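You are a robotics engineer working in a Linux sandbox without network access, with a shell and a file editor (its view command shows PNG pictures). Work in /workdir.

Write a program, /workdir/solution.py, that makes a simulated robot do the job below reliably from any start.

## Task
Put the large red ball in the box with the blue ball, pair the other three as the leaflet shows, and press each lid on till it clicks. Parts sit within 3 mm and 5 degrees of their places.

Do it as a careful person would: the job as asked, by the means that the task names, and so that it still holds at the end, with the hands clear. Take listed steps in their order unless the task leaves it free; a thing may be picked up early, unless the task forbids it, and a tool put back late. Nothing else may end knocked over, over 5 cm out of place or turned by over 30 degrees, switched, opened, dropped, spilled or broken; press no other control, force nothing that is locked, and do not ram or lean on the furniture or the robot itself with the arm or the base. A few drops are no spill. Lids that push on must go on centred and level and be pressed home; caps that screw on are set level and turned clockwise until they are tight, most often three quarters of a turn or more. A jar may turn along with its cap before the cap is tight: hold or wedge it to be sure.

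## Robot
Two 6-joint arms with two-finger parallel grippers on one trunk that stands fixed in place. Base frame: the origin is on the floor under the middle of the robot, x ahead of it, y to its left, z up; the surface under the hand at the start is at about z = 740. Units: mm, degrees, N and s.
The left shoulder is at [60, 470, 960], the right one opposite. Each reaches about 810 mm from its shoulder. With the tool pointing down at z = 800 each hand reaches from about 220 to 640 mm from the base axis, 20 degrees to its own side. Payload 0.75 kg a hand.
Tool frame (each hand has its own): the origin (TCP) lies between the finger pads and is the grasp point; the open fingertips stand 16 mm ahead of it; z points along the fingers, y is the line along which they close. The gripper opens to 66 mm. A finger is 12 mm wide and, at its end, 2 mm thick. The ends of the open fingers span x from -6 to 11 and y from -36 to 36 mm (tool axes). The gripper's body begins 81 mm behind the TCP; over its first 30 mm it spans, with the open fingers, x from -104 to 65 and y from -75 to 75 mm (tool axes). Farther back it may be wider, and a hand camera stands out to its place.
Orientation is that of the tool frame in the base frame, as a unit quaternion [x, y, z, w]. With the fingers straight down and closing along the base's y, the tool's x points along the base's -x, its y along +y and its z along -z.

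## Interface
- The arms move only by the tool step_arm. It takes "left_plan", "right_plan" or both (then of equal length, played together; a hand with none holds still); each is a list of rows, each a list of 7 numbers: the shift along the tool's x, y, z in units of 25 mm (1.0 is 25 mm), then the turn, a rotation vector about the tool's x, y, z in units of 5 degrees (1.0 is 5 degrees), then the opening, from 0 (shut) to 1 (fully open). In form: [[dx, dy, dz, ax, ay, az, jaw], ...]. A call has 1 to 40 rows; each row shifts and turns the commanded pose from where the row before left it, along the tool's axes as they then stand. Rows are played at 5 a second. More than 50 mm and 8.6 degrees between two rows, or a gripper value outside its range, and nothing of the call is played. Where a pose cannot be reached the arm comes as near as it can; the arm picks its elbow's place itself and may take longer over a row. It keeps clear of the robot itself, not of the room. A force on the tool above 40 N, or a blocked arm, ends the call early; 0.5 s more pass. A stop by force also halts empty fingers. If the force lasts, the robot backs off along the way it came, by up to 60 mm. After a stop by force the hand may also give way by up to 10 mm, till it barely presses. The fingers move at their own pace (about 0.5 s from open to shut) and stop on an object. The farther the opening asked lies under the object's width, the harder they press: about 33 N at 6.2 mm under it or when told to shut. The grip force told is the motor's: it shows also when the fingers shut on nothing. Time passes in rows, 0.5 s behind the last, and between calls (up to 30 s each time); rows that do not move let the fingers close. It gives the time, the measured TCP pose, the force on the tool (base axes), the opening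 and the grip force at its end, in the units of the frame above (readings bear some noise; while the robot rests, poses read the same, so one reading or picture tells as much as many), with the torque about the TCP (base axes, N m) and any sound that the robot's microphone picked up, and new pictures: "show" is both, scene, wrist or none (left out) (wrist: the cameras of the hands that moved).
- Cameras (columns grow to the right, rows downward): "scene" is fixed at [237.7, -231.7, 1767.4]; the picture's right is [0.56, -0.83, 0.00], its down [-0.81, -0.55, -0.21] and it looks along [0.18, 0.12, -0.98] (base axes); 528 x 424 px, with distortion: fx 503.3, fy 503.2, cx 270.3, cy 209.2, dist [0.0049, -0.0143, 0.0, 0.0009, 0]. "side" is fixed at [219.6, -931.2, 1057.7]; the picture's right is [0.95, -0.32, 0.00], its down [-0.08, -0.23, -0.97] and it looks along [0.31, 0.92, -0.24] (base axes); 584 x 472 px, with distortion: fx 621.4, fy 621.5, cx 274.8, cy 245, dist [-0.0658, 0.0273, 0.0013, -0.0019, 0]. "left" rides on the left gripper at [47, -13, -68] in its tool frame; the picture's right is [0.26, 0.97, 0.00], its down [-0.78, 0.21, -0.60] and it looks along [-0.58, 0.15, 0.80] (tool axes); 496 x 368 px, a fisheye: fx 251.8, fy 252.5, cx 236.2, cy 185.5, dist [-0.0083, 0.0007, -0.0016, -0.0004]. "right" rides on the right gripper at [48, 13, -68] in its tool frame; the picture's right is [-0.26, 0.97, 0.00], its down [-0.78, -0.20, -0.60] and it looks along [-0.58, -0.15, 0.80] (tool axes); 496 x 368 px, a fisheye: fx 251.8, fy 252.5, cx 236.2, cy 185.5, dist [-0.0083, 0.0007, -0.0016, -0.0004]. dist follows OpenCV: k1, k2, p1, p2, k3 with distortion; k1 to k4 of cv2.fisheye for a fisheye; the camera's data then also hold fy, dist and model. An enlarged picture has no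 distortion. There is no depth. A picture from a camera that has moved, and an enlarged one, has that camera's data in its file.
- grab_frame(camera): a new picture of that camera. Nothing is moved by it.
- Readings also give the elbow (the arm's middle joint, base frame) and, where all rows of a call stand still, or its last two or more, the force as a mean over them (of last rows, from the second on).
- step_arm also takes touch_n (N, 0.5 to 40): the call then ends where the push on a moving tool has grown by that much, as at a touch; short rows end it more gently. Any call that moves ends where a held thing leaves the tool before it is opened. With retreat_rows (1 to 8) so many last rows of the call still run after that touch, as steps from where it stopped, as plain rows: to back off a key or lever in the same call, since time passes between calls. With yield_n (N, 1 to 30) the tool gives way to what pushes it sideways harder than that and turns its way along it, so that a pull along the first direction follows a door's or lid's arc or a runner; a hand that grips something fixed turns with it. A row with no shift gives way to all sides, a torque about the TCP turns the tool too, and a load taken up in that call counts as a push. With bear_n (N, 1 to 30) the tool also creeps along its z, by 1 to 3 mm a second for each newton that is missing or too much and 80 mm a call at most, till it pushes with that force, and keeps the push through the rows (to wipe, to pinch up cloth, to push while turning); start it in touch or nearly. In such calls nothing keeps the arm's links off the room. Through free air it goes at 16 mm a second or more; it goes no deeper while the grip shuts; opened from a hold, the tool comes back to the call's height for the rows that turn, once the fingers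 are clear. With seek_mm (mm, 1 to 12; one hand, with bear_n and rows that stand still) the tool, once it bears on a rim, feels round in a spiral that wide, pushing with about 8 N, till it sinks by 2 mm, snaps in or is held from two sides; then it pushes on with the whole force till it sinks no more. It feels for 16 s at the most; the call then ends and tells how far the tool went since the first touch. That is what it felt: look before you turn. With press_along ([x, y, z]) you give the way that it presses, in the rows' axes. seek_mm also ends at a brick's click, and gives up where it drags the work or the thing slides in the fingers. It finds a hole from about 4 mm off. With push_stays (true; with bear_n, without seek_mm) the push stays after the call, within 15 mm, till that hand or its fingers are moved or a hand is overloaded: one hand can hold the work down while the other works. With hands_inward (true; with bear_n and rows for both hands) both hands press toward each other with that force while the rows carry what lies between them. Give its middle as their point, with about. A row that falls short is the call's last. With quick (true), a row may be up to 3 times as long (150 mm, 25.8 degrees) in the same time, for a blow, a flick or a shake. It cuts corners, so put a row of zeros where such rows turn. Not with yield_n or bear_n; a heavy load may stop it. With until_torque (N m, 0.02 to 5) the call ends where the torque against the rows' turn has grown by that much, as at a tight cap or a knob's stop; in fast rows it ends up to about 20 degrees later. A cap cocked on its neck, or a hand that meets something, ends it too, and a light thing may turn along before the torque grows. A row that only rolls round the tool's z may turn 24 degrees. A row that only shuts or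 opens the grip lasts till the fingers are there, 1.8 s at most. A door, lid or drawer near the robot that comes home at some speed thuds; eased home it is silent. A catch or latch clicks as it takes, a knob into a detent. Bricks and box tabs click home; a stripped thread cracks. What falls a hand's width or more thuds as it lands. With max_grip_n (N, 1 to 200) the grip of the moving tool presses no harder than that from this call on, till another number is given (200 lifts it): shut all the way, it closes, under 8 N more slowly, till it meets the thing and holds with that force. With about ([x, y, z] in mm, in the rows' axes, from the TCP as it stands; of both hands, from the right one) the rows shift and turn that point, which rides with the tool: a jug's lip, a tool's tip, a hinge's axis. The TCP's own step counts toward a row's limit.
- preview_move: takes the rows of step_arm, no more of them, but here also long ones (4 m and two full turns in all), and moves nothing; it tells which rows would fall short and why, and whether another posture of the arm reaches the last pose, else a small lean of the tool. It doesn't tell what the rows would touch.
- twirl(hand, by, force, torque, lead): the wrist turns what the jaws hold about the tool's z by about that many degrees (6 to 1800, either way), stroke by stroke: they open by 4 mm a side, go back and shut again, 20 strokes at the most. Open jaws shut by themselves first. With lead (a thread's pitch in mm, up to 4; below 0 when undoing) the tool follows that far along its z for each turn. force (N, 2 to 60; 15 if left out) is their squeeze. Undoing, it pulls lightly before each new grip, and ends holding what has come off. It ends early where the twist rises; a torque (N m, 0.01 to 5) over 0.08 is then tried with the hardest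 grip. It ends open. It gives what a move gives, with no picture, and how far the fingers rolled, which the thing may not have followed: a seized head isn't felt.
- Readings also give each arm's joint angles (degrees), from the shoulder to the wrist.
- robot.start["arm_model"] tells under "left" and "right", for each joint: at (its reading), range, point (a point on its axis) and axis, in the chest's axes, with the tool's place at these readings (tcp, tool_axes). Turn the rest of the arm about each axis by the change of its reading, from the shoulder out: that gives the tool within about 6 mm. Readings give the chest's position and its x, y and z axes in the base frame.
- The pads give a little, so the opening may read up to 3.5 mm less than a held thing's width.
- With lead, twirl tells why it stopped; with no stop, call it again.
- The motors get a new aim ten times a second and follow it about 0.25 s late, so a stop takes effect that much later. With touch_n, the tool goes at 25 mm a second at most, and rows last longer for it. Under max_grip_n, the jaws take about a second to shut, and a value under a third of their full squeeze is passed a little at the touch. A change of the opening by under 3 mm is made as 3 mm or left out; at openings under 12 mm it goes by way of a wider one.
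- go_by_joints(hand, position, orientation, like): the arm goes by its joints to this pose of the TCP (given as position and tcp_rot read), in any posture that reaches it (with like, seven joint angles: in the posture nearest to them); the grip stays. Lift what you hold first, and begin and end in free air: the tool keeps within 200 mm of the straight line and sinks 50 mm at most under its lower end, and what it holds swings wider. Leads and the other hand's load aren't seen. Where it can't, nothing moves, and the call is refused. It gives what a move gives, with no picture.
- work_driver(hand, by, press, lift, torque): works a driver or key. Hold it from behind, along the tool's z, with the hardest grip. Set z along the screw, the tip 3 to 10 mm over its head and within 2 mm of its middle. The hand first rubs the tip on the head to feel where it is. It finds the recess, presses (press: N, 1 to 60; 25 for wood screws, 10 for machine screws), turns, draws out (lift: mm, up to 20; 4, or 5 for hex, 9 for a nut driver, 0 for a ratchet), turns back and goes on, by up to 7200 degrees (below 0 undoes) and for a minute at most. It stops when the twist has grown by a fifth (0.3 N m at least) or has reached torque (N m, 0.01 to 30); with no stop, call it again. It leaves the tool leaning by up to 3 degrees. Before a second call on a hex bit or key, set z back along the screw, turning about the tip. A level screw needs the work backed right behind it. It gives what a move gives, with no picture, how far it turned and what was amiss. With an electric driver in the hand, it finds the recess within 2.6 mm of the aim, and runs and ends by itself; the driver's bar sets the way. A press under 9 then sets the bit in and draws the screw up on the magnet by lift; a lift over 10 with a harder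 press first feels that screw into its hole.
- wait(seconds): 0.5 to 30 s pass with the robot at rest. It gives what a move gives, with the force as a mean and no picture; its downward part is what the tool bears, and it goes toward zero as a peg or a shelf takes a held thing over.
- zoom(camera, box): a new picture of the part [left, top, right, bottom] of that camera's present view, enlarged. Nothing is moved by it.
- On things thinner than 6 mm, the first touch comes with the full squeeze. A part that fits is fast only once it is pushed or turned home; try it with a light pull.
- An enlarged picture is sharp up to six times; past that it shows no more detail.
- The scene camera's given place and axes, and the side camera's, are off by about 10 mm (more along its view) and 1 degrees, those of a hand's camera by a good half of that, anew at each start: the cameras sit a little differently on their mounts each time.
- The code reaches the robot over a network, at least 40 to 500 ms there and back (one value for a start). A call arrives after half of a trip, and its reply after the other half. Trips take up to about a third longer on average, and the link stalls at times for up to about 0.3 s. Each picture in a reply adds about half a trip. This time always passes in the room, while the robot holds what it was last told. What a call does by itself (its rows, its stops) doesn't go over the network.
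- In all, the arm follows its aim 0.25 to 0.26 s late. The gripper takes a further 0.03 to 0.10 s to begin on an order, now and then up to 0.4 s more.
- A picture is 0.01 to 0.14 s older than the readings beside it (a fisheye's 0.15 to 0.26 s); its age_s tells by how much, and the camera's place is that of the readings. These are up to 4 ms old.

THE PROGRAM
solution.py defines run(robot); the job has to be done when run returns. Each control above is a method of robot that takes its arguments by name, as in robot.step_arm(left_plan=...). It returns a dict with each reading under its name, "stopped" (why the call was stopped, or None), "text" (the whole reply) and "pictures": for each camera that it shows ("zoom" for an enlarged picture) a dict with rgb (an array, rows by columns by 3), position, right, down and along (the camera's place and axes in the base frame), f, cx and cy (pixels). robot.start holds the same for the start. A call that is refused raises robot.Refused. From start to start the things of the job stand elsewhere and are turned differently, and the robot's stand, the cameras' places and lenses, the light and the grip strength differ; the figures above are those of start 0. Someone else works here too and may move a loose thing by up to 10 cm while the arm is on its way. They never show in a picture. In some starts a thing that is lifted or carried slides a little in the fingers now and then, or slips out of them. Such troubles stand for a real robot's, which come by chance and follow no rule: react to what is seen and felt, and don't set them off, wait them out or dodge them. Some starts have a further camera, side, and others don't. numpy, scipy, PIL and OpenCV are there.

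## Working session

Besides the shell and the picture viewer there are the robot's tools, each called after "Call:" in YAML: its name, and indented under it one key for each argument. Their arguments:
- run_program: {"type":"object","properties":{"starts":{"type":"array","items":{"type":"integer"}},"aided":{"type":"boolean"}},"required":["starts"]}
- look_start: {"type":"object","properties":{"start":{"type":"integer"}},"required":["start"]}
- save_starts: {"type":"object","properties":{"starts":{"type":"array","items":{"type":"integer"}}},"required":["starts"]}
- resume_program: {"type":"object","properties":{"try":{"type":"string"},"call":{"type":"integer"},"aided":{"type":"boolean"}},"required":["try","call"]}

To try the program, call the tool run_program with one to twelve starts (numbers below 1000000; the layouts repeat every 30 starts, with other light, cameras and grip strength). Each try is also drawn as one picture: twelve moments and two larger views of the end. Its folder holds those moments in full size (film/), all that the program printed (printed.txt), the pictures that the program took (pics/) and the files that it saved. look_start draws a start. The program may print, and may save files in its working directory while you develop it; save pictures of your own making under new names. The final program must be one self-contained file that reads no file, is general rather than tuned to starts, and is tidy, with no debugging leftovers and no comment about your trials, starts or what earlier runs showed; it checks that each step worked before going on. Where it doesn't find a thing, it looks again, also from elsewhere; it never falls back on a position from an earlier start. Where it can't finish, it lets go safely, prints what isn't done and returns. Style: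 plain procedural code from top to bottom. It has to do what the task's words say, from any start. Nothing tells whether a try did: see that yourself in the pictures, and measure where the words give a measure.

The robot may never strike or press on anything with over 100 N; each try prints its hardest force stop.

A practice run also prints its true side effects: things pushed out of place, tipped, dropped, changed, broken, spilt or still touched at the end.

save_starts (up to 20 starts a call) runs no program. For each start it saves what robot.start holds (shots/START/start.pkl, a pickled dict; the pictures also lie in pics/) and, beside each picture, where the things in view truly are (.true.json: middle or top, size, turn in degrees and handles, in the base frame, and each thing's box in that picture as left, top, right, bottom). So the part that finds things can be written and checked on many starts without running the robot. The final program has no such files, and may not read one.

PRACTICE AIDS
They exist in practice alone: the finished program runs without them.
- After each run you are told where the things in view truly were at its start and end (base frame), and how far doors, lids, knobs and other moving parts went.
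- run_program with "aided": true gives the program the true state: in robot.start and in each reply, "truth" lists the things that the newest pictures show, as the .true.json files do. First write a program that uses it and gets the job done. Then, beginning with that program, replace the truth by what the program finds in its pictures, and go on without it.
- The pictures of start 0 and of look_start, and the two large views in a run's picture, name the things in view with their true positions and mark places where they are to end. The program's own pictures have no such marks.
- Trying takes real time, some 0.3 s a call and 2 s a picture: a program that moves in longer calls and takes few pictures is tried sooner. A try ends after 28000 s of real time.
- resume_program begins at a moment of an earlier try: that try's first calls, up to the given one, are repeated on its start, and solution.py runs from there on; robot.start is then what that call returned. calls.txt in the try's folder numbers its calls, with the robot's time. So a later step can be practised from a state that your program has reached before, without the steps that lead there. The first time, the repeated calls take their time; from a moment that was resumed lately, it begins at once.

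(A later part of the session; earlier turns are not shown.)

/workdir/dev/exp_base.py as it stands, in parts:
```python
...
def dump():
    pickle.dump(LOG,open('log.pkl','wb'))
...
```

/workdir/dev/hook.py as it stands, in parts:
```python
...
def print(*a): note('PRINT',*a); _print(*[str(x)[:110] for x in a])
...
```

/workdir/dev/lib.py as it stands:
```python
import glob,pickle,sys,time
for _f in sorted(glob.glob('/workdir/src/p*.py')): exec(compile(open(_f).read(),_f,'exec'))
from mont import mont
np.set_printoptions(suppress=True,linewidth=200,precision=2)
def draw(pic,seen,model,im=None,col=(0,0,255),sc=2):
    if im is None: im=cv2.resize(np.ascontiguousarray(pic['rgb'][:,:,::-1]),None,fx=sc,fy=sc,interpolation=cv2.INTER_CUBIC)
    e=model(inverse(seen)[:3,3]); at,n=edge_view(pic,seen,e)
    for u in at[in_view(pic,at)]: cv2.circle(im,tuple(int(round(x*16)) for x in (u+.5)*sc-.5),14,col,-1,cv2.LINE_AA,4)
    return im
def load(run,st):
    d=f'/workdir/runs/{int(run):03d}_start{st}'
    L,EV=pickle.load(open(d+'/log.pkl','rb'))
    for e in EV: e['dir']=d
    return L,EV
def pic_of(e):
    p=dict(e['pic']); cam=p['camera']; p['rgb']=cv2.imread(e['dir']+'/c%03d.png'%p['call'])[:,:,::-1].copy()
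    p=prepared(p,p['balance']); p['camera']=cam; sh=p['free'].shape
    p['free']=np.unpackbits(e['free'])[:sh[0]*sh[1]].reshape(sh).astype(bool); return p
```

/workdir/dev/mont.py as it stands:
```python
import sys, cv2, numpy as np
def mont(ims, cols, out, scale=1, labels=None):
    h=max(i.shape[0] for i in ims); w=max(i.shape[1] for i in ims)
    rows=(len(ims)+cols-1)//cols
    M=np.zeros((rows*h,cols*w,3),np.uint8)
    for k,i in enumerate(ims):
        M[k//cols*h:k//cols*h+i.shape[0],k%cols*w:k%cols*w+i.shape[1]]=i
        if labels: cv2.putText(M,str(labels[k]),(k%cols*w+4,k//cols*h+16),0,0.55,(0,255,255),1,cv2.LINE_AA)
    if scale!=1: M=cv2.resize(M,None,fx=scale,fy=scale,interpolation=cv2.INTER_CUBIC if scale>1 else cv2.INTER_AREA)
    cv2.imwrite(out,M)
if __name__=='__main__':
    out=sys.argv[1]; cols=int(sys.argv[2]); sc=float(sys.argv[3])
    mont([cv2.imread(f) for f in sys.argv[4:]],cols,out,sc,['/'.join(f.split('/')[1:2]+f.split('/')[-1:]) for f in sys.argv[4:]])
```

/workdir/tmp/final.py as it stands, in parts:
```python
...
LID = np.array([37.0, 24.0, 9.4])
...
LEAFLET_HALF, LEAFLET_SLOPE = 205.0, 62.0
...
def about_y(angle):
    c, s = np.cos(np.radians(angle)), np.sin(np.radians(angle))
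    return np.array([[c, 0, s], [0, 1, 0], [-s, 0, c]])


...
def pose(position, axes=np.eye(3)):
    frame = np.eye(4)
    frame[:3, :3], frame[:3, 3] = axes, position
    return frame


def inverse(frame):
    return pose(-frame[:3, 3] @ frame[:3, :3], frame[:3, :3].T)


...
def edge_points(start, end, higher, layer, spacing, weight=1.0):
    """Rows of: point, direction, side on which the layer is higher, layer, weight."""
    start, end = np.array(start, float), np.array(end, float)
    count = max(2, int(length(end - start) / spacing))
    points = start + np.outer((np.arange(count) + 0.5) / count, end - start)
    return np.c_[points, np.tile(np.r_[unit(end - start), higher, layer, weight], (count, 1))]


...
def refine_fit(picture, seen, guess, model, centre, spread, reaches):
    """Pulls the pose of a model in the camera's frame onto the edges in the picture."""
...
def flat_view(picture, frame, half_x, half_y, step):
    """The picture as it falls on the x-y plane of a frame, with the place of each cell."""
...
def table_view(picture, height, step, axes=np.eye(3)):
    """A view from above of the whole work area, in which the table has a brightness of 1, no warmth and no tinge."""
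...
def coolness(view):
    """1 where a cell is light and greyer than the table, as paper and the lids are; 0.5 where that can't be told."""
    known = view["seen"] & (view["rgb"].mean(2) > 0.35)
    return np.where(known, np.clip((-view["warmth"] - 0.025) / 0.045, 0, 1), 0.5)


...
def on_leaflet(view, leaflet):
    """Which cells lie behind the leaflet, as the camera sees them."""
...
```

Call:
run_program:
  starts: [511,513,514,515,518,519,522,524,525,527,534,539]
  aided: true

```text
start 511: the program ran to its end; ended at 757 s after 318 calls; force stops 0; side effects: none; picture: runs/042_start511/film.png
truly, at the start (base frame, mm): sample box middle [485.0, 130.0, 759.0], turned -90.0 degrees; large ball middle [502.0, 130.0, 763.0], turned -90.0 degrees; sample box middle [485.0, 50.0, 759.0], turned -90.0 degrees; large ball middle [502.0, 50.0, 763.0], turned -90.0 degrees; sample box middle [485.0, -30.0, 759.0], turned -90.0 degrees; large ball middle [502.0, -30.0, 763.0], turned -90.0 degrees; sample box middle [485.0, -110.0, 759.0], turned -90.0 degrees; large ball middle [502.0, -110.0, 763.0], turned -90.0 degrees; large ball middle [439.0, 345.0, 751.0], turned -19.0 degrees; large ball middle [496.0, 290.0, 751.0], turned -35.0 degrees; large ball middle [330.0, 308.0, 751.0], turned 21.0 degrees; large ball middle [317.0, 10.0, 751.0], turned -18.0 degrees; box lid middle [287.0, -23.0, 749.0], turned -169.0 degrees; box lid middle [371.0, -47.0, 749.0], turned -91.0 degrees; box lid middle [308.0, -135.0, 749.0], turned -35.0 degrees; box lid middle [506.0, -260.0, 749.0], turned -127.0 degrees
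truly, at the end (base frame, mm): sample box middle [485.0, 130.0, 759.0], turned -90.0 degrees; large ball middle [501.0, 130.0, 763.0], turned -90.0 degrees; sample box middle [485.0, 50.0, 759.0], turned -90.0 degrees; large ball middle [501.0, 50.0, 763.0], turned -90.0 degrees; sample box middle [485.0, -30.0, 759.0], turned -90.0 degrees; large ball middle [501.0, -30.0, 763.0], turned -90.0 degrees; sample box middle [485.0, -110.0, 759.0], turned -90.0 degrees; large ball middle [501.0, -110.0, 763.0], turned -90.0 degrees; large ball middle [468.0, 130.0, 763.0], turned -172.0 degrees; large ball middle [468.0, 50.0, 763.0], turned 172.0 degrees; large ball middle [468.0, -31.0, 763.0], turned 172.0 degrees; large ball middle [467.0, -110.0, 763.0], turned 102.0 degrees; box lid middle [485.0, 130.0, 772.0], turned -90.0 degrees; box lid middle [485.0, 50.0, 772.0], turned -90.0 degrees; box lid middle [485.0, -30.0, 772.0], turned 90.0 degrees; box lid middle [485.0, -110.0, 772.0], turned -90.0 degrees

start 513: the program ran to its end; ended at 771 s after 318 calls; force stops 0; side effects: none; picture: runs/042_start513/film.png
truly, at the start (base frame, mm): sample box middle [485.0, 30.0, 759.0], turned -90.0 degrees; large ball middle [502.0, 30.0, 763.0], turned -90.0 degrees; sample box middle [485.0, -50.0, 759.0], turned -90.0 degrees; large ball middle [502.0, -50.0, 763.0], turned -90.0 degrees; sample box middle [485.0, -130.0, 759.0], turned -90.0 degrees; large ball middle [502.0, -130.0, 763.0], turned -90.0 degrees; sample box middle [485.0, -210.0, 759.0], turned -90.0 degrees; large ball middle [502.0, -210.0, 763.0], turned -90.0 degrees; large ball middle [505.0, -322.0, 751.0], turned 42.0 degrees; large ball middle [328.0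, 181.0, 751.0], turned -160.0 degrees; large ball middle [345.0, -153.0, 751.0], turned -54.0 degrees; large ball middle [273.0, -32.0, 751.0], turned -112.0 degrees; box lid middle [357.0, -108.0, 749.0], turned -96.0 degrees; box lid middle [306.0, -214.0, 749.0], turned 121.0 degrees; box lid middle [457.0, -352.0, 749.0], turned -104.0 degrees; box lid middle [584.0, -138.0, 749.0], turned 5.0 degrees
truly, at the end (base frame, mm): sample box middle [485.0, 30.0, 759.0], turned -90.0 degrees; large ball middle [501.0, 30.0, 763.0], turned -90.0 degrees; sample box middle [485.0, -50.0, 759.0], turned -90.0 degrees; large ball middle [501.0, -51.0, 763.0], turned -90.0 degrees; sample box middle [484.0, -130.0, 759.0], turned -90.0 degrees; large ball middle [501.0, -130.0, 763.0], turned -90.0 degrees; sample box middle [485.0, -210.0, 759.0], turned -90.0 degrees; large ball middle [501.0, -210.0, 763.0], turned -90.0 degrees; large ball middle [469.0, 30.0, 763.0], turned -137.0 degrees; large ball middle [468.0, -52.0, 763.0], turned -6.0 degrees; large ball middle [468.0, -130.0, 763.0], turned 14.0 degrees; large ball middle [468.0, -211.0, 763.0], turned -139.0 degrees; box lid middle [484.0, -131.0, 773.0], turned 90.0 degrees; box lid middle [485.0, -210.0, 772.0], turned 90.0 degrees; box lid middle [484.0, -51.0, 773.0], turned 90.0 degrees; box lid middle [485.0, 30.0, 773.0], turned -90.0 degrees
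Trying again: a lid is not where it was

start 514: the program ran to its end; ended at 1157 s after 430 calls; force stops 0; side effects: none; picture: runs/042_start514/film.png
truly, at the start (base frame, mm): sample box middle [535.0, 80.0, 759.0], turned -90.0 degrees; large ball middle [552.0, 80.0, 763.0], turned -90.0 degrees; sample box middle [535.0, 0.0, 759.0], turned -90.0 degrees; large ball middle [552.0, 0.0, 763.0], turned -90.0 degrees; sample box middle [535.0, -80.0, 759.0], turned -90.0 degrees; large ball middle [552.0, -80.0, 763.0], turned -90.0 degrees; sample box middle [535.0, -160.0, 759.0], turned -90.0 degrees; large ball middle [552.0, -160.0, 763.0], turned -90.0 degrees; large ball middle [424.0, 24.0, 757.0], turned -26.0 degrees; large ball middle [452.0, 251.0, 751.0], turned -119.0 degrees; large ball middle [393.0, 143.0, 757.0], turned -180.0 degrees; large ball middle [527.0, 191.0, 751.0], turned -171.0 degrees; box lid middle [411.0, -83.0, 749.0], turned -85.0 degrees; box lid middle [434.0, -236.0, 749.0], turned 130.0 degrees; box lid middle [334.0, -313.0, 749.0], turned 97.0 degrees; box lid middle [594.0, -322.0, 749.0], turned -112.0 degrees
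truly, at the end (base frame, mm): sample box middle [534.0, 81.0, 759.0], turned -90.0 degrees; large ball middle [551.0, 81.0, 763.0], turned -90.0 degrees; sample box middle [535.0, 0.0, 759.0], turned -90.0 degrees; large ball middle [551.0, -1.0, 763.0], turned -90.0 degrees; sample box middle [535.0, -80.0, 759.0], turned -90.0 degrees; large ball middle [551.0, -80.0, 763.0], turned -90.0 degrees; sample box middle [535.0, -160.0, 759.0], turned -90.0 degrees; large ball middle [551.0, -160.0, 763.0], turned -90.0 degrees; large ball middle [518.0, 80.0, 763.0], turned 17.0 degrees; large ball middle [519.0, -1.0, 763.0], turned 34.0 degrees; large ball middle [519.0, -81.0, 763.0], turned 76.0 degrees; large ball middle [518.0, -160.0, 763.0], turned 127.0 degrees; box lid middle [535.0, -80.0, 772.0], turned 90.0 degrees; box lid middle [535.0, -160.0, 772.0], turned -90.0 degrees; box lid middle [535.0, 0.0, 772.0], turned -90.0 degrees; box lid middle [535.0, 81.0, 772.0], turned 90.0 degrees

start 515: the program ran to its end; ended at 945 s after 388 calls; force stops 0; side effects: none; picture: runs/042_start515/film.png
truly, at the start (base frame, mm): sample box middle [485.0, 30.0, 759.0], turned -90.0 degrees; large ball middle [501.0, 30.0, 763.0], turned -90.0 degrees; sample box middle [485.0, -50.0, 759.0], turned -90.0 degrees; large ball middle [502.0, -50.0, 763.0], turned -90.0 degrees; sample box middle [485.0, -130.0, 759.0], turned -90.0 degrees; large ball middle [502.0, -130.0, 763.0], turned -90.0 degrees; sample box middle [485.0, -210.0, 759.0], turned -90.0 degrees; large ball middle [502.0, -210.0, 763.0], turned -90.0 degrees; large ball middle [444.0, -316.0, 751.0], turned 76.0 degrees; large ball middle [396.0, 82.0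, 751.0], turned 102.0 degrees; large ball middle [586.0, -34.0, 751.0], turned -177.0 degrees; large ball middle [307.0, -125.0, 751.0], turned -99.0 degrees; box lid middle [467.0, 183.0, 749.0], turned 16.0 degrees; box lid middle [334.0, -230.0, 749.0], turned 138.0 degrees; box lid middle [569.0, -218.0, 749.0], turned 9.0 degrees; box lid middle [543.0, -321.0, 749.0], turned -22.0 degrees
truly, at the end (base frame, mm): sample box middle [484.0, 31.0, 759.0], turned -90.0 degrees; large ball middle [501.0, 31.0, 763.0], turned -90.0 degrees; sample box middle [485.0, -50.0, 759.0], turned -90.0 degrees; large ball middle [501.0, -50.0, 763.0], turned -90.0 degrees; sample box middle [485.0, -130.0, 759.0], turned -90.0 degrees; large ball middle [501.0, -130.0, 763.0], turned -90.0 degrees; sample box middle [485.0, -210.0, 759.0], turned -90.0 degrees; large ball middle [501.0, -210.0, 763.0], turned -90.0 degrees; large ball middle [468.0, 30.0, 763.0], turned -75.0 degrees; large ball middle [468.0, -51.0, 763.0], turned -110.0 degrees; large ball middle [468.0, -130.0, 763.0], turned -92.0 degrees; large ball middle [468.0, -211.0, 763.0], turned 52.0 degrees; box lid middle [484.0, 31.0, 772.0], turned -90.0 degrees; box lid middle [485.0, -50.0, 772.0], turned -90.0 degrees; box lid middle [485.0, -130.0, 772.0], turned -90.0 degrees; box lid middle [485.0, -210.0, 772.0], turned 90.0 degrees
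Trying again: a lid is not where it was

start 518: the program ran to its end; ended at 726 s after 303 calls; force stops 0; side effects: none; picture: runs/042_start518/film.png
truly, at the start (base frame, mm): sample box middle [435.0, 130.0, 759.0], turned -90.0 degrees; large ball middle [452.0, 130.0, 763.0], turned -90.0 degrees; sample box middle [435.0, 50.0, 759.0], turned -90.0 degrees; large ball middle [452.0, 50.0, 763.0], turned -90.0 degrees; sample box middle [435.0, -30.0, 759.0], turned -90.0 degrees; large ball middle [452.0, -30.0, 763.0], turned -90.0 degrees; sample box middle [435.0, -110.0, 759.0], turned -90.0 degrees; large ball middle [452.0, -110.0, 763.0], turned -90.0 degrees; large ball middle [396.0, 300.0, 751.0], turned 162.0 degrees; large ball middle [289.0, -70.0, 751.0], turned 141.0 degrees; large ball middle [331.0, 140.0, 757.0], turned 15.0 degrees; large ball middle [311.0, 189.0, 757.0], turned -44.0 degrees; box lid middle [500.0, 255.0, 749.0], turned 101.0 degrees; box lid middle [315.0, -169.0, 749.0], turned -93.0 degrees; box lid middle [300.0, -8.0, 749.0], turned 87.0 degrees; box lid middle [338.0, -245.0, 749.0], turned 98.0 degrees
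truly, at the end (base frame, mm): sample box middle [435.0, 130.0, 759.0], turned -90.0 degrees; large ball middle [452.0, 130.0, 763.0], turned -90.0 degrees; sample box middle [435.0, 50.0, 759.0], turned -90.0 degrees; large ball middle [451.0, 50.0, 763.0], turned -90.0 degrees; sample box middle [435.0, -30.0, 759.0], turned -90.0 degrees; large ball middle [451.0, -30.0, 763.0], turned -90.0 degrees; sample box middle [435.0, -110.0, 759.0], turned -90.0 degrees; large ball middle [451.0, -110.0, 763.0], turned -90.0 degrees; large ball middle [418.0, 129.0, 763.0], turned -171.0 degrees; large ball middle [418.0, 51.0, 763.0], turned -13.0 degrees; large ball middle [418.0, -31.0, 763.0], turned 165.0 degrees; large ball middle [418.0, -110.0, 763.0], turned 101.0 degrees; box lid middle [435.0, 50.0, 772.0], turned -90.0 degrees; box lid middle [435.0, -110.0, 772.0], turned -90.0 degrees; box lid middle [435.0, 130.0, 772.0], turned 90.0 degrees; box lid middle [435.0, -30.0, 772.0], turned -90.0 degrees

start 519: the program ran to its end; ended at 936 s after 370 calls; force stops 0; side effects: none; picture: runs/042_start519/film.png
truly, at the start (base frame, mm): sample box middle [485.0, 130.0, 759.0], turned -90.0 degrees; large ball middle [502.0, 130.0, 763.0], turned -90.0 degrees; sample box middle [485.0, 50.0, 759.0], turned -90.0 degrees; large ball middle [502.0, 50.0, 763.0], turned -90.0 degrees; sample box middle [485.0, -30.0, 759.0], turned -90.0 degrees; large ball middle [502.0, -30.0, 763.0], turned -90.0 degrees; sample box middle [485.0, -110.0, 759.0], turned -90.0 degrees; large ball middle [502.0, -110.0, 763.0], turned -90.0 degrees; large ball middle [379.0, -260.0, 751.0], turned -81.0 degrees; large ball middle [350.0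, 274.0, 751.0], turned 87.0 degrees; large ball middle [500.0, 223.0, 751.0], turned 98.0 degrees; large ball middle [569.0, 177.0, 751.0], turned 94.0 degrees; box lid middle [316.0, -8.0, 749.0], turned -85.0 degrees; box lid middle [360.0, -165.0, 749.0], turned 92.0 degrees; box lid middle [288.0, -250.0, 749.0], turned -9.0 degrees; box lid middle [572.0, -244.0, 749.0], turned -65.0 degrees
truly, at the end (base frame, mm): sample box middle [485.0, 130.0, 759.0], turned -90.0 degrees; large ball middle [501.0, 130.0, 763.0], turned -90.0 degrees; sample box middle [485.0, 50.0, 759.0], turned -90.0 degrees; large ball middle [501.0, 50.0, 763.0], turned -90.0 degrees; sample box middle [485.0, -30.0, 759.0], turned -90.0 degrees; large ball middle [501.0, -30.0, 763.0], turned -90.0 degrees; sample box middle [485.0, -110.0, 759.0], turned -90.0 degrees; large ball middle [502.0, -110.0, 763.0], turned -90.0 degrees; large ball middle [468.0, 130.0, 763.0], turned -52.0 degrees; large ball middle [469.0, 50.0, 763.0], turned -63.0 degrees; large ball middle [469.0, -30.0, 763.0], turned -114.0 degrees; large ball middle [469.0, -110.0, 763.0], turned 55.0 degrees; box lid middle [485.0, 130.0, 772.0], turned 90.0 degrees; box lid middle [485.0, -110.0, 772.0], turned -90.0 degrees; box lid middle [485.0, -30.0, 773.0], turned 90.0 degrees; box lid middle [485.0, 50.0, 772.0], turned -90.0 degrees

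start 522: the program ran to its end; ended at 960 s after 319 calls; force stops 0; side effects: none; picture: runs/042_start522/film.png
truly, at the start (base frame, mm): sample box middle [485.0, 80.0, 759.0], turned -90.0 degrees; large ball middle [501.0, 80.0, 763.0], turned -90.0 degrees; sample box middle [485.0, 0.0, 759.0], turned -90.0 degrees; large ball middle [502.0, 0.0, 763.0], turned -90.0 degrees; sample box middle [485.0, -80.0, 759.0], turned -90.0 degrees; large ball middle [502.0, -80.0, 763.0], turned -90.0 degrees; sample box middle [485.0, -160.0, 759.0], turned -90.0 degrees; large ball middle [502.0, -160.0, 763.0], turned -90.0 degrees; large ball middle [394.0, 140.0, 751.0], turned 117.0 degrees; large ball middle [412.0, 1.0, 759.0], turned -148.0 degrees; large ball middle [283.0, 89.0, 757.0], turned -38.0 degrees; large ball middle [340.0, 215.0, 751.0], turned 132.0 degrees; box lid middle [333.0, -84.0, 749.0], turned -110.0 degrees; box lid middle [375.0, -211.0, 749.0], turned 47.0 degrees; box lid middle [421.0, -321.0, 749.0], turned -103.0 degrees; box lid middle [541.0, -279.0, 749.0], turned -173.0 degrees
truly, at the end (base frame, mm): sample box middle [485.0, 80.0, 759.0], turned -90.0 degrees; large ball middle [501.0, 80.0, 763.0], turned -90.0 degrees; sample box middle [485.0, 0.0, 759.0], turned -90.0 degrees; large ball middle [502.0, 0.0, 763.0], turned -90.0 degrees; sample box middle [485.0, -80.0, 759.0], turned -90.0 degrees; large ball middle [501.0, -80.0, 763.0], turned -90.0 degrees; sample box middle [485.0, -160.0, 759.0], turned -90.0 degrees; large ball middle [501.0, -160.0, 763.0], turned -90.0 degrees; large ball middle [468.0, 80.0, 763.0], turned -37.0 degrees; large ball middle [469.0, 0.0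, 763.0], turned 70.0 degrees; large ball middle [468.0, -80.0, 763.0], turned 137.0 degrees; large ball middle [469.0, -160.0, 763.0], turned 69.0 degrees; box lid middle [485.0, 80.0, 772.0], turned -90.0 degrees; box lid middle [485.0, 0.0, 772.0], turned 90.0 degrees; box lid middle [485.0, -80.0, 772.0], turned 90.0 degrees; box lid middle [485.0, -160.0, 773.0], turned -90.0 degrees

start 524: the program ran to its end; ended at 852 s after 310 calls; force stops 0; side effects: none; picture: runs/042_start524/film.png
truly, at the start (base frame, mm): sample box middle [485.0, 130.0, 759.0], turned -90.0 degrees; large ball middle [502.0, 130.0, 763.0], turned -90.0 degrees; sample box middle [485.0, 50.0, 759.0], turned -90.0 degrees; large ball middle [502.0, 50.0, 763.0], turned -90.0 degrees; sample box middle [485.0, -30.0, 759.0], turned -90.0 degrees; large ball middle [502.0, -30.0, 763.0], turned -90.0 degrees; sample box middle [485.0, -110.0, 759.0], turned -90.0 degrees; large ball middle [502.0, -110.0, 763.0], turned -90.0 degrees; large ball middle [327.0, -105.0, 751.0], turned -38.0 degrees; large ball middle [343.0, 112.0, 757.0], turned -36.0 degrees; large ball middle [392.0, -25.0, 751.0], turned -18.0 degrees; large ball middle [395.0, 290.0, 751.0], turned 42.0 degrees; box lid middle [325.0, -31.0, 749.0], turned -89.0 degrees; box lid middle [536.0, -235.0, 749.0], turned 88.0 degrees; box lid middle [292.0, -205.0, 749.0], turned 84.0 degrees; box lid middle [416.0, -252.0, 749.0], turned -88.0 degrees
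truly, at the end (base frame, mm): sample box middle [485.0, 130.0, 759.0], turned -90.0 degrees; large ball middle [502.0, 130.0, 763.0], turned -90.0 degrees; sample box middle [485.0, 50.0, 759.0], turned -90.0 degrees; large ball middle [501.0, 50.0, 763.0], turned -90.0 degrees; sample box middle [485.0, -30.0, 759.0], turned -90.0 degrees; large ball middle [501.0, -31.0, 763.0], turned -90.0 degrees; sample box middle [485.0, -110.0, 759.0], turned -90.0 degrees; large ball middle [501.0, -110.0, 763.0], turned -90.0 degrees; large ball middle [469.0, 131.0, 763.0], turned 82.0 degrees; large ball middle [469.0, 50.0, 763.0], turned 116.0 degrees; large ball middle [468.0, -30.0, 763.0], turned -172.0 degrees; large ball middle [467.0, -110.0, 763.0], turned -169.0 degrees; box lid middle [485.0, 130.0, 773.0], turned -90.0 degrees; box lid middle [484.0, -111.0, 773.0], turned -90.0 degrees; box lid middle [485.0, 50.0, 772.0], turned -90.0 degrees; box lid middle [484.0, -31.0, 773.0], turned 90.0 degrees

start 525: the program ran to its end; ended at 1025 s after 381 calls; force stops 0; side effects: none; picture: runs/042_start525/film.png
truly, at the start (base frame, mm): sample box middle [535.0, 30.0, 759.0], turned -90.0 degrees; large ball middle [551.0, 30.0, 763.0], turned -90.0 degrees; sample box middle [535.0, -50.0, 759.0], turned -90.0 degrees; large ball middle [552.0, -50.0, 763.0], turned -90.0 degrees; sample box middle [535.0, -130.0, 759.0], turned -90.0 degrees; large ball middle [552.0, -130.0, 763.0], turned -90.0 degrees; sample box middle [535.0, -210.0, 759.0], turned -90.0 degrees; large ball middle [552.0, -210.0, 763.0], turned -90.0 degrees; large ball middle [308.0, -59.0, 751.0], turned 26.0 degrees; large ball middle [478.0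, 229.0, 751.0], turned 56.0 degrees; large ball middle [641.0, 48.0, 751.0], turned 153.0 degrees; large ball middle [652.0, -96.0, 751.0], turned -40.0 degrees; box lid middle [397.0, -118.0, 749.0], turned -76.0 degrees; box lid middle [361.0, -219.0, 749.0], turned 165.0 degrees; box lid middle [453.0, -303.0, 749.0], turned -119.0 degrees; box lid middle [573.0, -335.0, 749.0], turned -131.0 degrees
truly, at the end (base frame, mm): sample box middle [534.0, 30.0, 759.0], turned -90.0 degrees; large ball middle [551.0, 30.0, 763.0], turned -90.0 degrees; sample box middle [535.0, -50.0, 759.0], turned -90.0 degrees; large ball middle [551.0, -50.0, 763.0], turned -90.0 degrees; sample box middle [535.0, -130.0, 759.0], turned -90.0 degrees; large ball middle [551.0, -130.0, 763.0], turned -90.0 degrees; sample box middle [535.0, -210.0, 759.0], turned -90.0 degrees; large ball middle [551.0, -210.0, 763.0], turned -90.0 degrees; large ball middle [519.0, 30.0, 763.0], turned 29.0 degrees; large ball middle [518.0, -50.0, 763.0], turned -149.0 degrees; large ball middle [518.0, -130.0, 763.0], turned -20.0 degrees; large ball middle [519.0, -211.0, 763.0], turned 62.0 degrees; box lid middle [535.0, -130.0, 772.0], turned 90.0 degrees; box lid middle [535.0, -50.0, 772.0], turned -90.0 degrees; box lid middle [535.0, -210.0, 772.0], turned 90.0 degrees; box lid middle [534.0, 30.0, 772.0], turned -90.0 degrees
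Trying again: a lid is not where it was

start 527: the program ran to its end; ended at 895 s after 346 calls; force stops 0; side effects: none; picture: runs/042_start527/film.png
truly, at the start (base frame, mm): sample box middle [485.0, 80.0, 759.0], turned -90.0 degrees; large ball middle [502.0, 80.0, 763.0], turned -90.0 degrees; sample box middle [485.0, 0.0, 759.0], turned -90.0 degrees; large ball middle [502.0, 0.0, 763.0], turned -90.0 degrees; sample box middle [485.0, -80.0, 759.0], turned -90.0 degrees; large ball middle [502.0, -80.0, 763.0], turned -90.0 degrees; sample box middle [485.0, -160.0, 759.0], turned -90.0 degrees; large ball middle [502.0, -160.0, 763.0], turned -90.0 degrees; large ball middle [591.0, -185.0, 751.0], turned -156.0 degrees; large ball middle [373.0, 221.0, 751.0], turned 133.0 degrees; large ball middle [302.0, 260.0, 751.0], turned 177.0 degrees; large ball middle [565.0, 75.0, 751.0], turned -48.0 degrees; box lid middle [578.0, -30.0, 749.0], turned -159.0 degrees; box lid middle [332.0, -74.0, 749.0], turned 12.0 degrees; box lid middle [379.0, -252.0, 749.0], turned 3.0 degrees; box lid middle [610.0, -321.0, 749.0], turned -110.0 degrees
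truly, at the end (base frame, mm): sample box middle [485.0, 80.0, 759.0], turned -90.0 degrees; large ball middle [501.0, 81.0, 763.0], turned -90.0 degrees; sample box middle [485.0, 0.0, 759.0], turned -90.0 degrees; large ball middle [501.0, 0.0, 763.0], turned -90.0 degrees; sample box middle [485.0, -80.0, 759.0], turned -90.0 degrees; large ball middle [501.0, -80.0, 763.0], turned -90.0 degrees; sample box middle [485.0, -160.0, 759.0], turned -90.0 degrees; large ball middle [501.0, -160.0, 763.0], turned -90.0 degrees; large ball middle [468.0, 82.0, 763.0], turned 62.0 degrees; large ball middle [468.0, 0.0, 763.0], turned -81.0 degrees; large ball middle [468.0, -81.0, 763.0], turned -35.0 degrees; large ball middle [468.0, -160.0, 763.0], turned -64.0 degrees; box lid middle [485.0, 80.0, 772.0], turned 90.0 degrees; box lid middle [485.0, 0.0, 772.0], turned -90.0 degrees; box lid middle [485.0, -80.0, 772.0], turned -90.0 degrees; box lid middle [485.0, -160.0, 772.0], turned -90.0 degrees

start 534: the program ran to its end; ended at 880 s after 320 calls; force stops 0; side effects: none; picture: runs/042_start534/film.png
truly, at the start (base frame, mm): sample box middle [535.0, 180.0, 759.0], turned -90.0 degrees; large ball middle [552.0, 180.0, 763.0], turned -90.0 degrees; sample box middle [535.0, 100.0, 759.0], turned -90.0 degrees; large ball middle [552.0, 100.0, 763.0], turned -90.0 degrees; sample box middle [535.0, 20.0, 759.0], turned -90.0 degrees; large ball middle [552.0, 20.0, 763.0], turned -90.0 degrees; sample box middle [535.0, -60.0, 759.0], turned -90.0 degrees; large ball middle [552.0, -60.0, 763.0], turned -90.0 degrees; large ball middle [439.0, 170.0, 751.0], turned 7.0 degrees; large ball middle [411.0, 330.0, 751.0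], turned -80.0 degrees; large ball middle [490.0, 265.0, 751.0], turned 56.0 degrees; large ball middle [481.0, 381.0, 751.0], turned -79.0 degrees; box lid middle [403.0, 15.0, 749.0], turned -72.0 degrees; box lid middle [421.0, -102.0, 749.0], turned -5.0 degrees; box lid middle [715.0, -180.0, 749.0], turned 77.0 degrees; box lid middle [508.0, -198.0, 749.0], turned -93.0 degrees
truly, at the end (base frame, mm): sample box middle [535.0, 180.0, 759.0], turned -90.0 degrees; large ball middle [551.0, 180.0, 763.0], turned -90.0 degrees; sample box middle [535.0, 100.0, 759.0], turned -90.0 degrees; large ball middle [552.0, 100.0, 763.0], turned -90.0 degrees; sample box middle [535.0, 20.0, 759.0], turned -90.0 degrees; large ball middle [551.0, 20.0, 763.0], turned -90.0 degrees; sample box middle [535.0, -60.0, 759.0], turned -90.0 degrees; large ball middle [551.0, -60.0, 763.0], turned -90.0 degrees; large ball middle [518.0, 180.0, 763.0], turned -141.0 degrees; large ball middle [520.0, 100.0, 763.0], turned 129.0 degrees; large ball middle [519.0, 19.0, 763.0], turned -151.0 degrees; large ball middle [518.0, -60.0, 763.0], turned 67.0 degrees; box lid middle [535.0, 100.0, 772.0], turned -90.0 degrees; box lid middle [535.0, -60.0, 772.0], turned -90.0 degrees; box lid middle [715.0, -180.0, 749.0], turned 77.0 degrees; box lid middle [535.0, 20.0, 772.0], turned -90.0 degrees
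Not done: no lid has clicked on the box with the orange ball.

start 539: the program ran to its end; ended at 859 s after 340 calls; force stops 0; side effects: none; picture: runs/042_start539/film.png
truly, at the start (base frame, mm): sample box middle [535.0, 130.0, 759.0], turned -90.0 degrees; large ball middle [552.0, 130.0, 763.0], turned -90.0 degrees; sample box middle [535.0, 50.0, 759.0], turned -90.0 degrees; large ball middle [552.0, 50.0, 763.0], turned -90.0 degrees; sample box middle [535.0, -30.0, 759.0], turned -90.0 degrees; large ball middle [552.0, -30.0, 763.0], turned -90.0 degrees; sample box middle [535.0, -110.0, 759.0], turned -90.0 degrees; large ball middle [552.0, -110.0, 763.0], turned -90.0 degrees; large ball middle [439.0, 227.0, 751.0], turned -78.0 degrees; large ball middle [463.0, 92.0, 759.0], turned -114.0 degrees; large ball middle [500.0, 224.0, 751.0], turned -132.0 degrees; large ball middle [322.0, -106.0, 751.0], turned -25.0 degrees; box lid middle [372.0, -26.0, 749.0], turned -82.0 degrees; box lid middle [395.0, -136.0, 749.0], turned 160.0 degrees; box lid middle [389.0, -247.0, 749.0], turned 39.0 degrees; box lid middle [600.0, -237.0, 749.0], turned -132.0 degrees
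truly, at the end (base frame, mm): sample box middle [535.0, 130.0, 759.0], turned -90.0 degrees; large ball middle [551.0, 130.0, 763.0], turned -90.0 degrees; sample box middle [535.0, 50.0, 759.0], turned -90.0 degrees; large ball middle [551.0, 50.0, 763.0], turned -90.0 degrees; sample box middle [535.0, -30.0, 759.0], turned -90.0 degrees; large ball middle [551.0, -31.0, 763.0], turned -90.0 degrees; sample box middle [535.0, -110.0, 759.0], turned -90.0 degrees; large ball middle [551.0, -110.0, 763.0], turned -90.0 degrees; large ball middle [518.0, 131.0, 763.0], turned 131.0 degrees; large ball middle [518.0, 51.0, 763.0], turned 39.0 degrees; large ball middle [519.0, -30.0, 763.0], turned 22.0 degrees; large ball middle [518.0, -110.0, 763.0], turned 122.0 degrees; box lid middle [535.0, 130.0, 772.0], turned -90.0 degrees; box lid middle [535.0, -110.0, 772.0], turned -90.0 degrees; box lid middle [535.0, -30.0, 772.0], turned -90.0 degrees; box lid middle [535.0, 50.0, 772.0], turned 90.0 degrees
```

```bash
cd /workdir && grep "SETUP\|LIDS" runs/042_start534/notes.txt; tail -22 runs/042_start534/notes.txt; cat > tmp/l1.py <<'E'
import sys; sys.path.insert(0,'/workdir/dev')
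exec(open('/workdir/dev/lib.py').read())
L,EV=load(42,534); E=[e for e in EV if e['kind']=='lids'][-7:]; ims=[]
for e in E[:1]+E[4:]:
    p=pic_of(e); v=table_view(p,LID[2],2.0); im=np.uint8(np.clip(v['rgb'][:,:,::-1]*170,0,255)*v['seen'][...,None]); m=on_leaflet(v,e['leaflet']); im[m,2]=255
    ims+=[p['rgb'][:,:,::-1],im[::-1,::-1],np.uint8(np.dstack([coolness(v)*255]*3))[::-1,::-1]]
mont(ims,3,'tmp/m.png',0.85)
E
python3 tmp/l1.py
```

```text
[33] SETUP [537.2 38.1] 0.87 {'red': 2, 'blue': 2, 'yellow': 1, 'green': 1, 'white': 0, 'orange': 0, 'pink': 3, 'black': 3} [640. 124.]
[172] LIDS [407. -9. 750. 19.] [427. -125. 750. 85.] [514. -225. 749. -2.]
[223] LIDS [427. -125. 750. 85.] [514. -225. 749. -2.]
[273] LIDS [514. -225. 749. -2.]
[319] LIDS
[289] lid 0.81 [538. -3. 784.] [0.2 0. 0.3 0.1 -0.4 -0.1]
[289] LETGO 58.00
[291] PRESS 2
[293] sight True 0.64 422 [-0.5 -0.5 -0.2 0. -0.1 0.1]
[295] settle 1 [-0.6 0.4 0.4 0.1 0. -0. ]
[295] ball None 0.53 [521. -2. 763.] [0.4 -0.4 0.3]
[295] ball None 0.86 [554. -2. 763.] [-0.1 -0.3 0.4]
[296] touch press_lid went [2.2 -1. -9.4] miss [1.6 -0.6 2. ]
[297] push 4 [1.2 1. 6.7] [-0.3 0.1 -1.5]
[298] push 9 [1.8 3.2 13.4] [0.1 0.1 -0.5]
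[299] push 14 [-0.9 0.6 16.5] [-0.7 -0.8 -1.2]
[300] TEXT ['heard: snap']
[300] push 19 [1.8 1.5 22.5] [-0.9 -0.9 -2. ]
[307] sight True 0.45 1013 [0.5 -0.6 -1. -0.1 -0.1 -0.1]
[309] sight True 0.70 479 [0.5 0.6 -0. -0.1 0.2 -0.1]
[311] sight True 0.74 492 [-0.9 -0.2 0.1 -0. -0.3 0. ]
[315] sight True 0.56 982 [-0.4 0.3 0.6 -0.1 0.1 0. ]
[317] sight True 0.82 606 [-0.5 0.7 0.9 -0.3 -0.1 0. ]
[319] sight True 0.78 193 [0.6 1.2 0.5 -0.4 0. 0.2]
[319] LIDS
[320] PRINT Not done: no lid has clicked on the box with the orange ball.
[320] cpu 72.82
```

View /workdir/tmp/m.png

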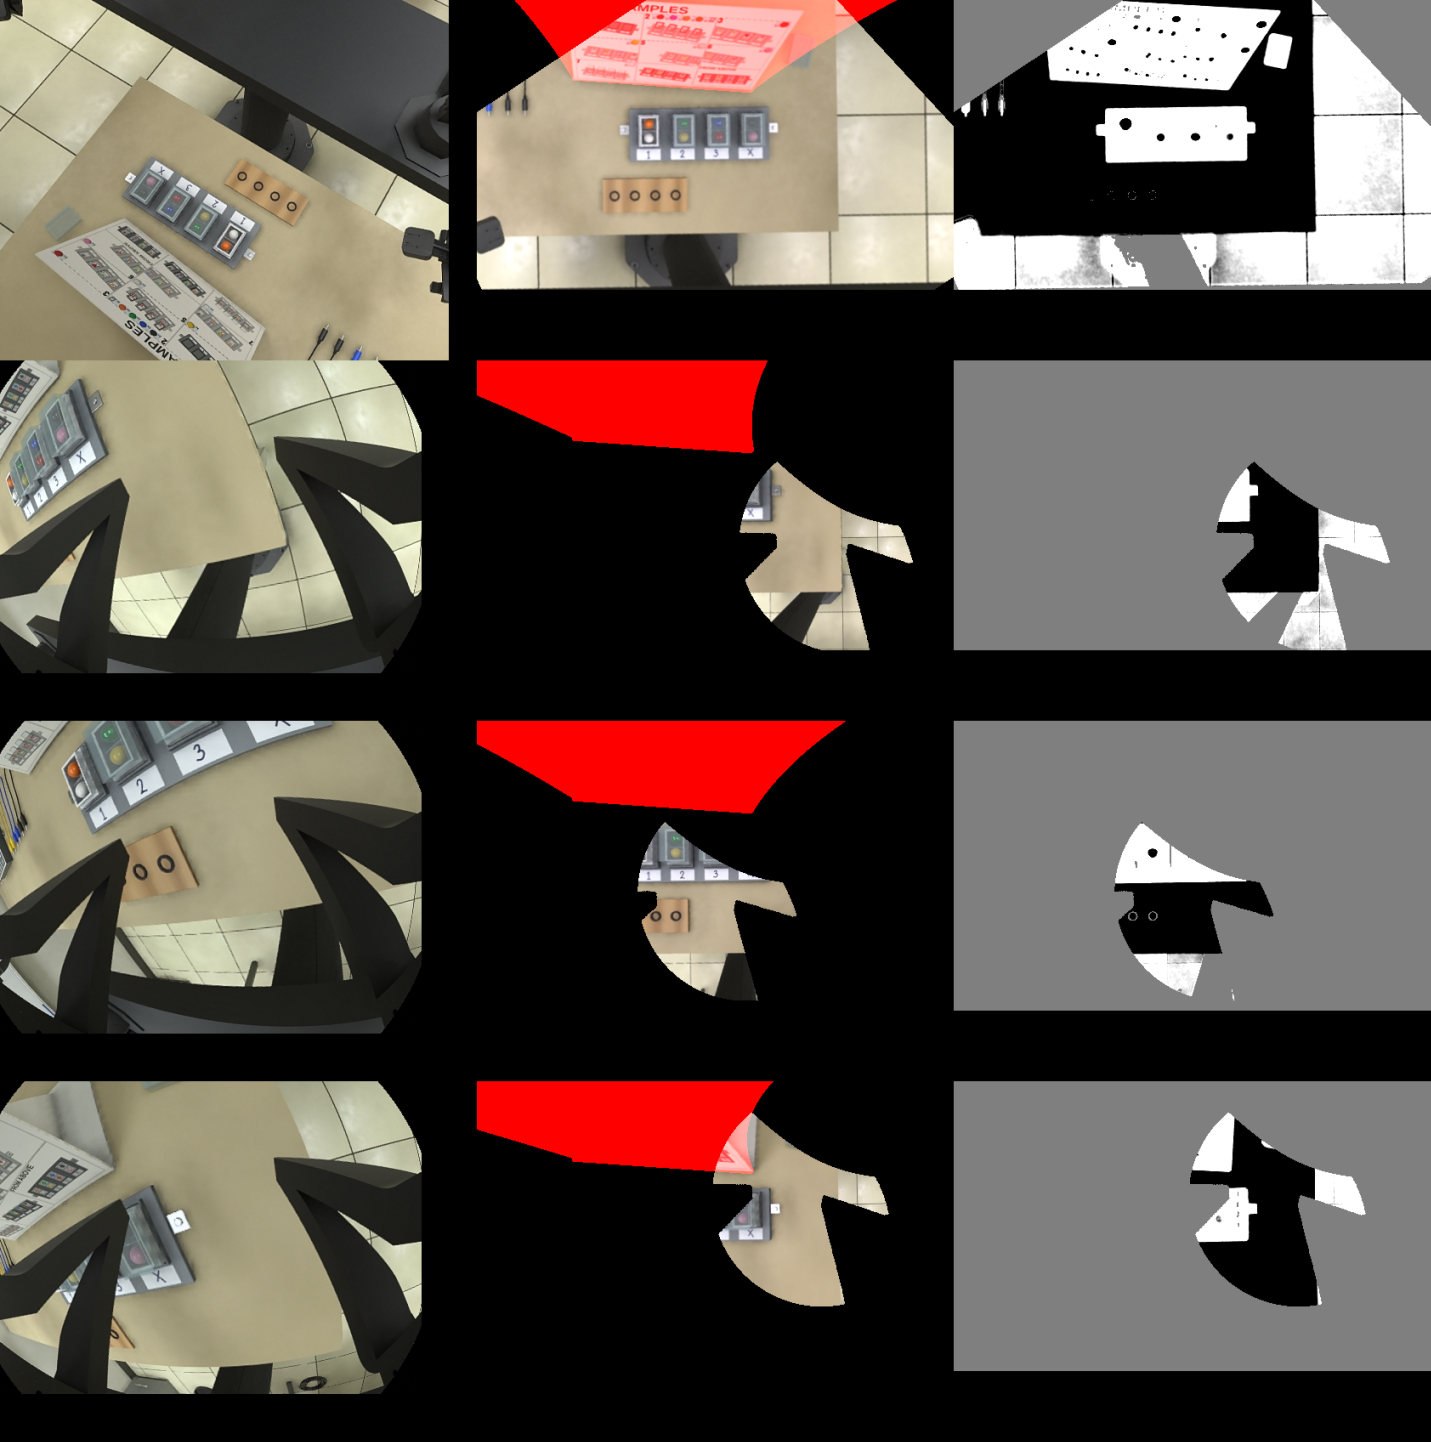

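```bash
cd /workdir && cp -r src tmp/src_042 && cat > tmp/l2.py <<'E'
import sys; sys.path.insert(0,'/workdir/dev')
exec(open('/workdir/dev/lib.py').read())
import os
cv2.setNumThreads(1)
# clear-view scene pictures of all later runs
D=[]
for d in sorted(glob.glob('runs/03[2-9]*')+glob.glob('runs/04*')):
    try: L,EV=load(d[5:8],d.split('start')[1])
    except Exception: continue
    E=[e for e in EV if e['kind']=='lids' and e['pic']['name']=='scene']
    if E and 'truth' in L[E[0]['pic']['call']-1][2]: D.append((d[5:],[(e,L[e['pic']['call']-1][2]['truth']) for e in E]))
pickle.dump(D,open('tmp/scenes.pkl','wb')); print(len(D),sum(len(x[1]) for x in D))
ims=[];lab=[]
for name,E in D[::4][:16]:
    e=E[0][0]; p=pic_of(e); lf=e['leaflet']
    v=flat_view(p,lf@pose([0,0,0],about_y(-LEAFLET_SLOPE))@pose([150,0,0]),200,270,1.4)
    im=np.uint8(np.clip(v['rgb'][::-1,::-1,::-1]*200,0,255)*v['seen'][::-1,::-1,None]).copy()
    cv2.rectangle(im,(int(65/1.4),int(60/1.4)),(int(475/1.4),int(350/1.4)),(0,0,255),1); ims.append(im); lab.append(name)
mont(ims,4,'tmp/m.png',1,lab)
E
python3 tmp/l2.py
```

```text
66 1708
```

View /workdir/tmp/m.png

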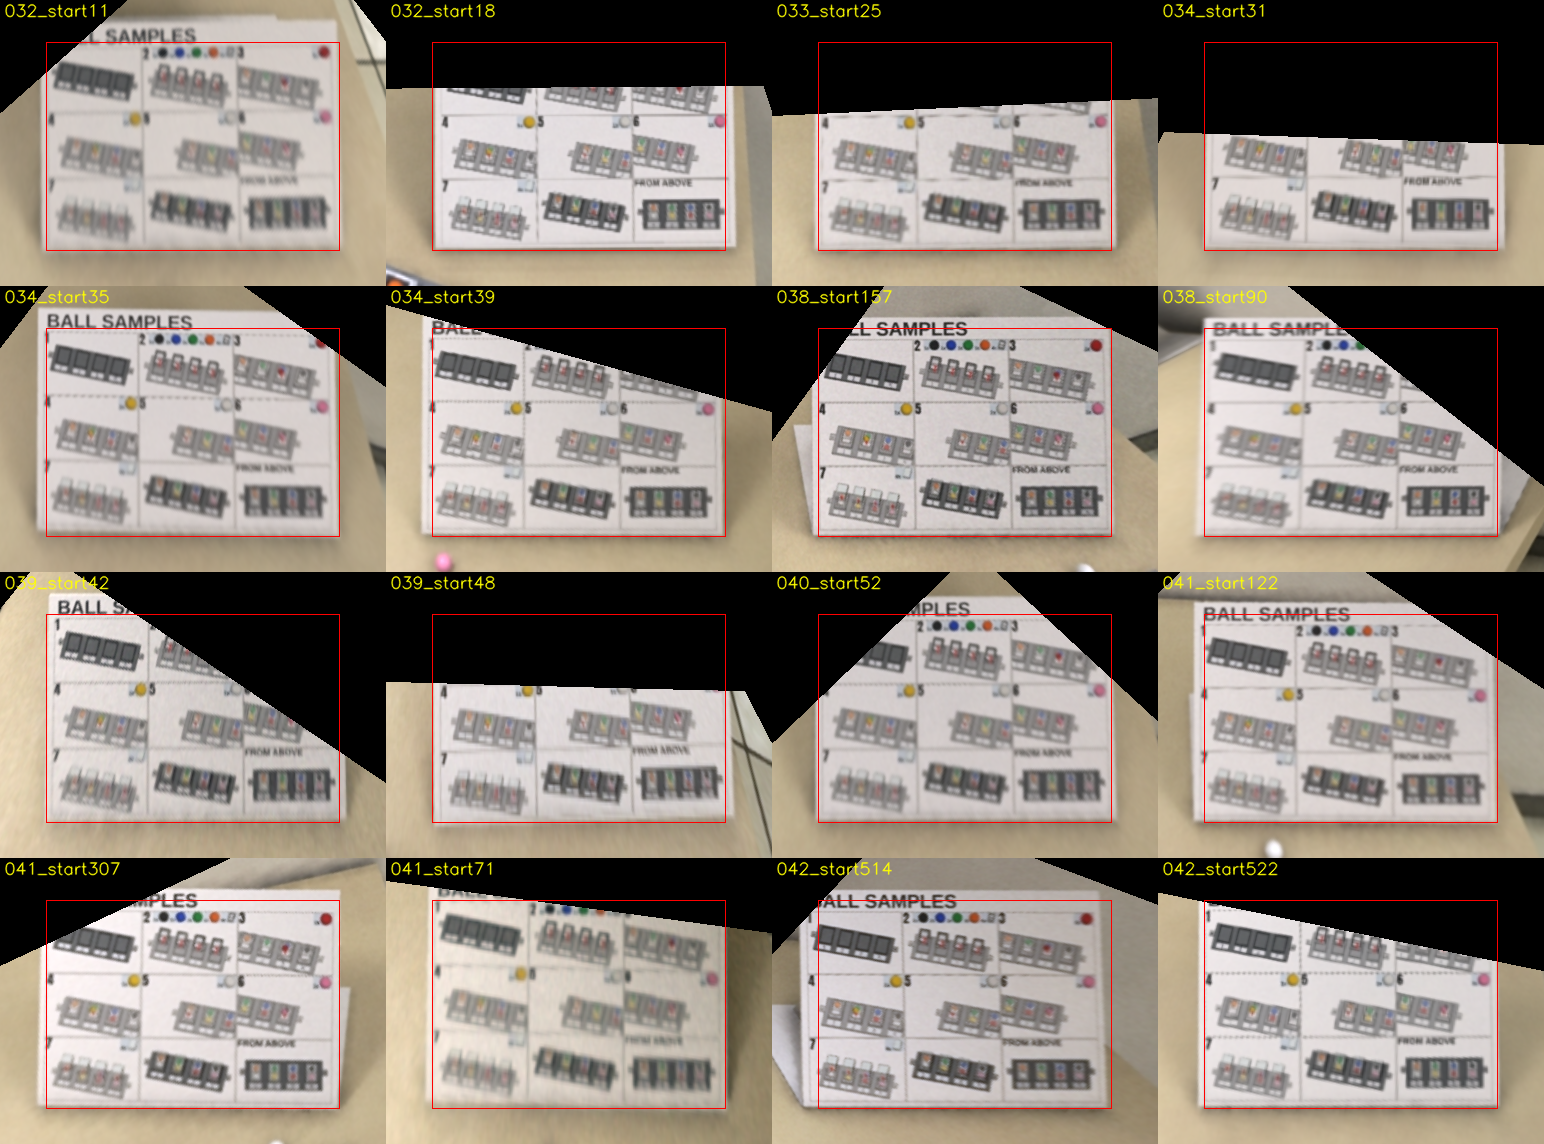

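```bash
cd /workdir && cat > tmp/l3.py <<'E'
import sys; sys.path.insert(0,'/workdir/dev')
exec(open('/workdir/dev/lib.py').read())
D=pickle.load(open('tmp/scenes.pkl','rb'))[::2]
P=[(pic_of(E[0][0]),E[0][0]['leaflet']) for _,E in D]
for half in (208,210,212):
  out=[]
  for slope in (60,62,63.5,65,67):
    top=about_y(-slope)@[200,0,0]; S=[]
    edges=np.vstack([edge_points([0,-half,0],[0,half,0],(-1,0,0),1,4)]+[edge_points([0,s*half,0],top+[0,s*half,0],(0,s,0),1,3) for s in(-1,1)])
    for p,lf in P:
        g=inverse(p['camera'])@lf; f=refine_fit(p,g,g,lambda eye:edges,np.zeros(3),np.array([4,10,.1,.1,.1,1]),(10,8,6,4,3,2.5)); S.append(f['share'])
    out.append(np.mean(S))
  print(half,np.array(out)*100)
E
python3 tmp/l3.py
```

```text
208 [69.11 61.88 62.35 65.68 65.15]
210 [65.84 75.59 73.74 69.75 65.72]
212 [87.62 72.62 66.69 63.64 61.24]
```

```bash
cd /workdir && sed -i 's/(208,210,212)/(211,212,213,214)/; s/(60,62,63.5,65,67)/(57,58,59,60,61)/' tmp/l3.py && python3 tmp/l3.py
```

```text
211 [63.27 66.23 73.31 82.42 84.63]
212 [72.3  78.8  86.32 87.62 80.3 ]
213 [77.93 81.24 80.39 74.35 67.65]
214 [73.63 70.63 66.81 66.24 66.76]
```

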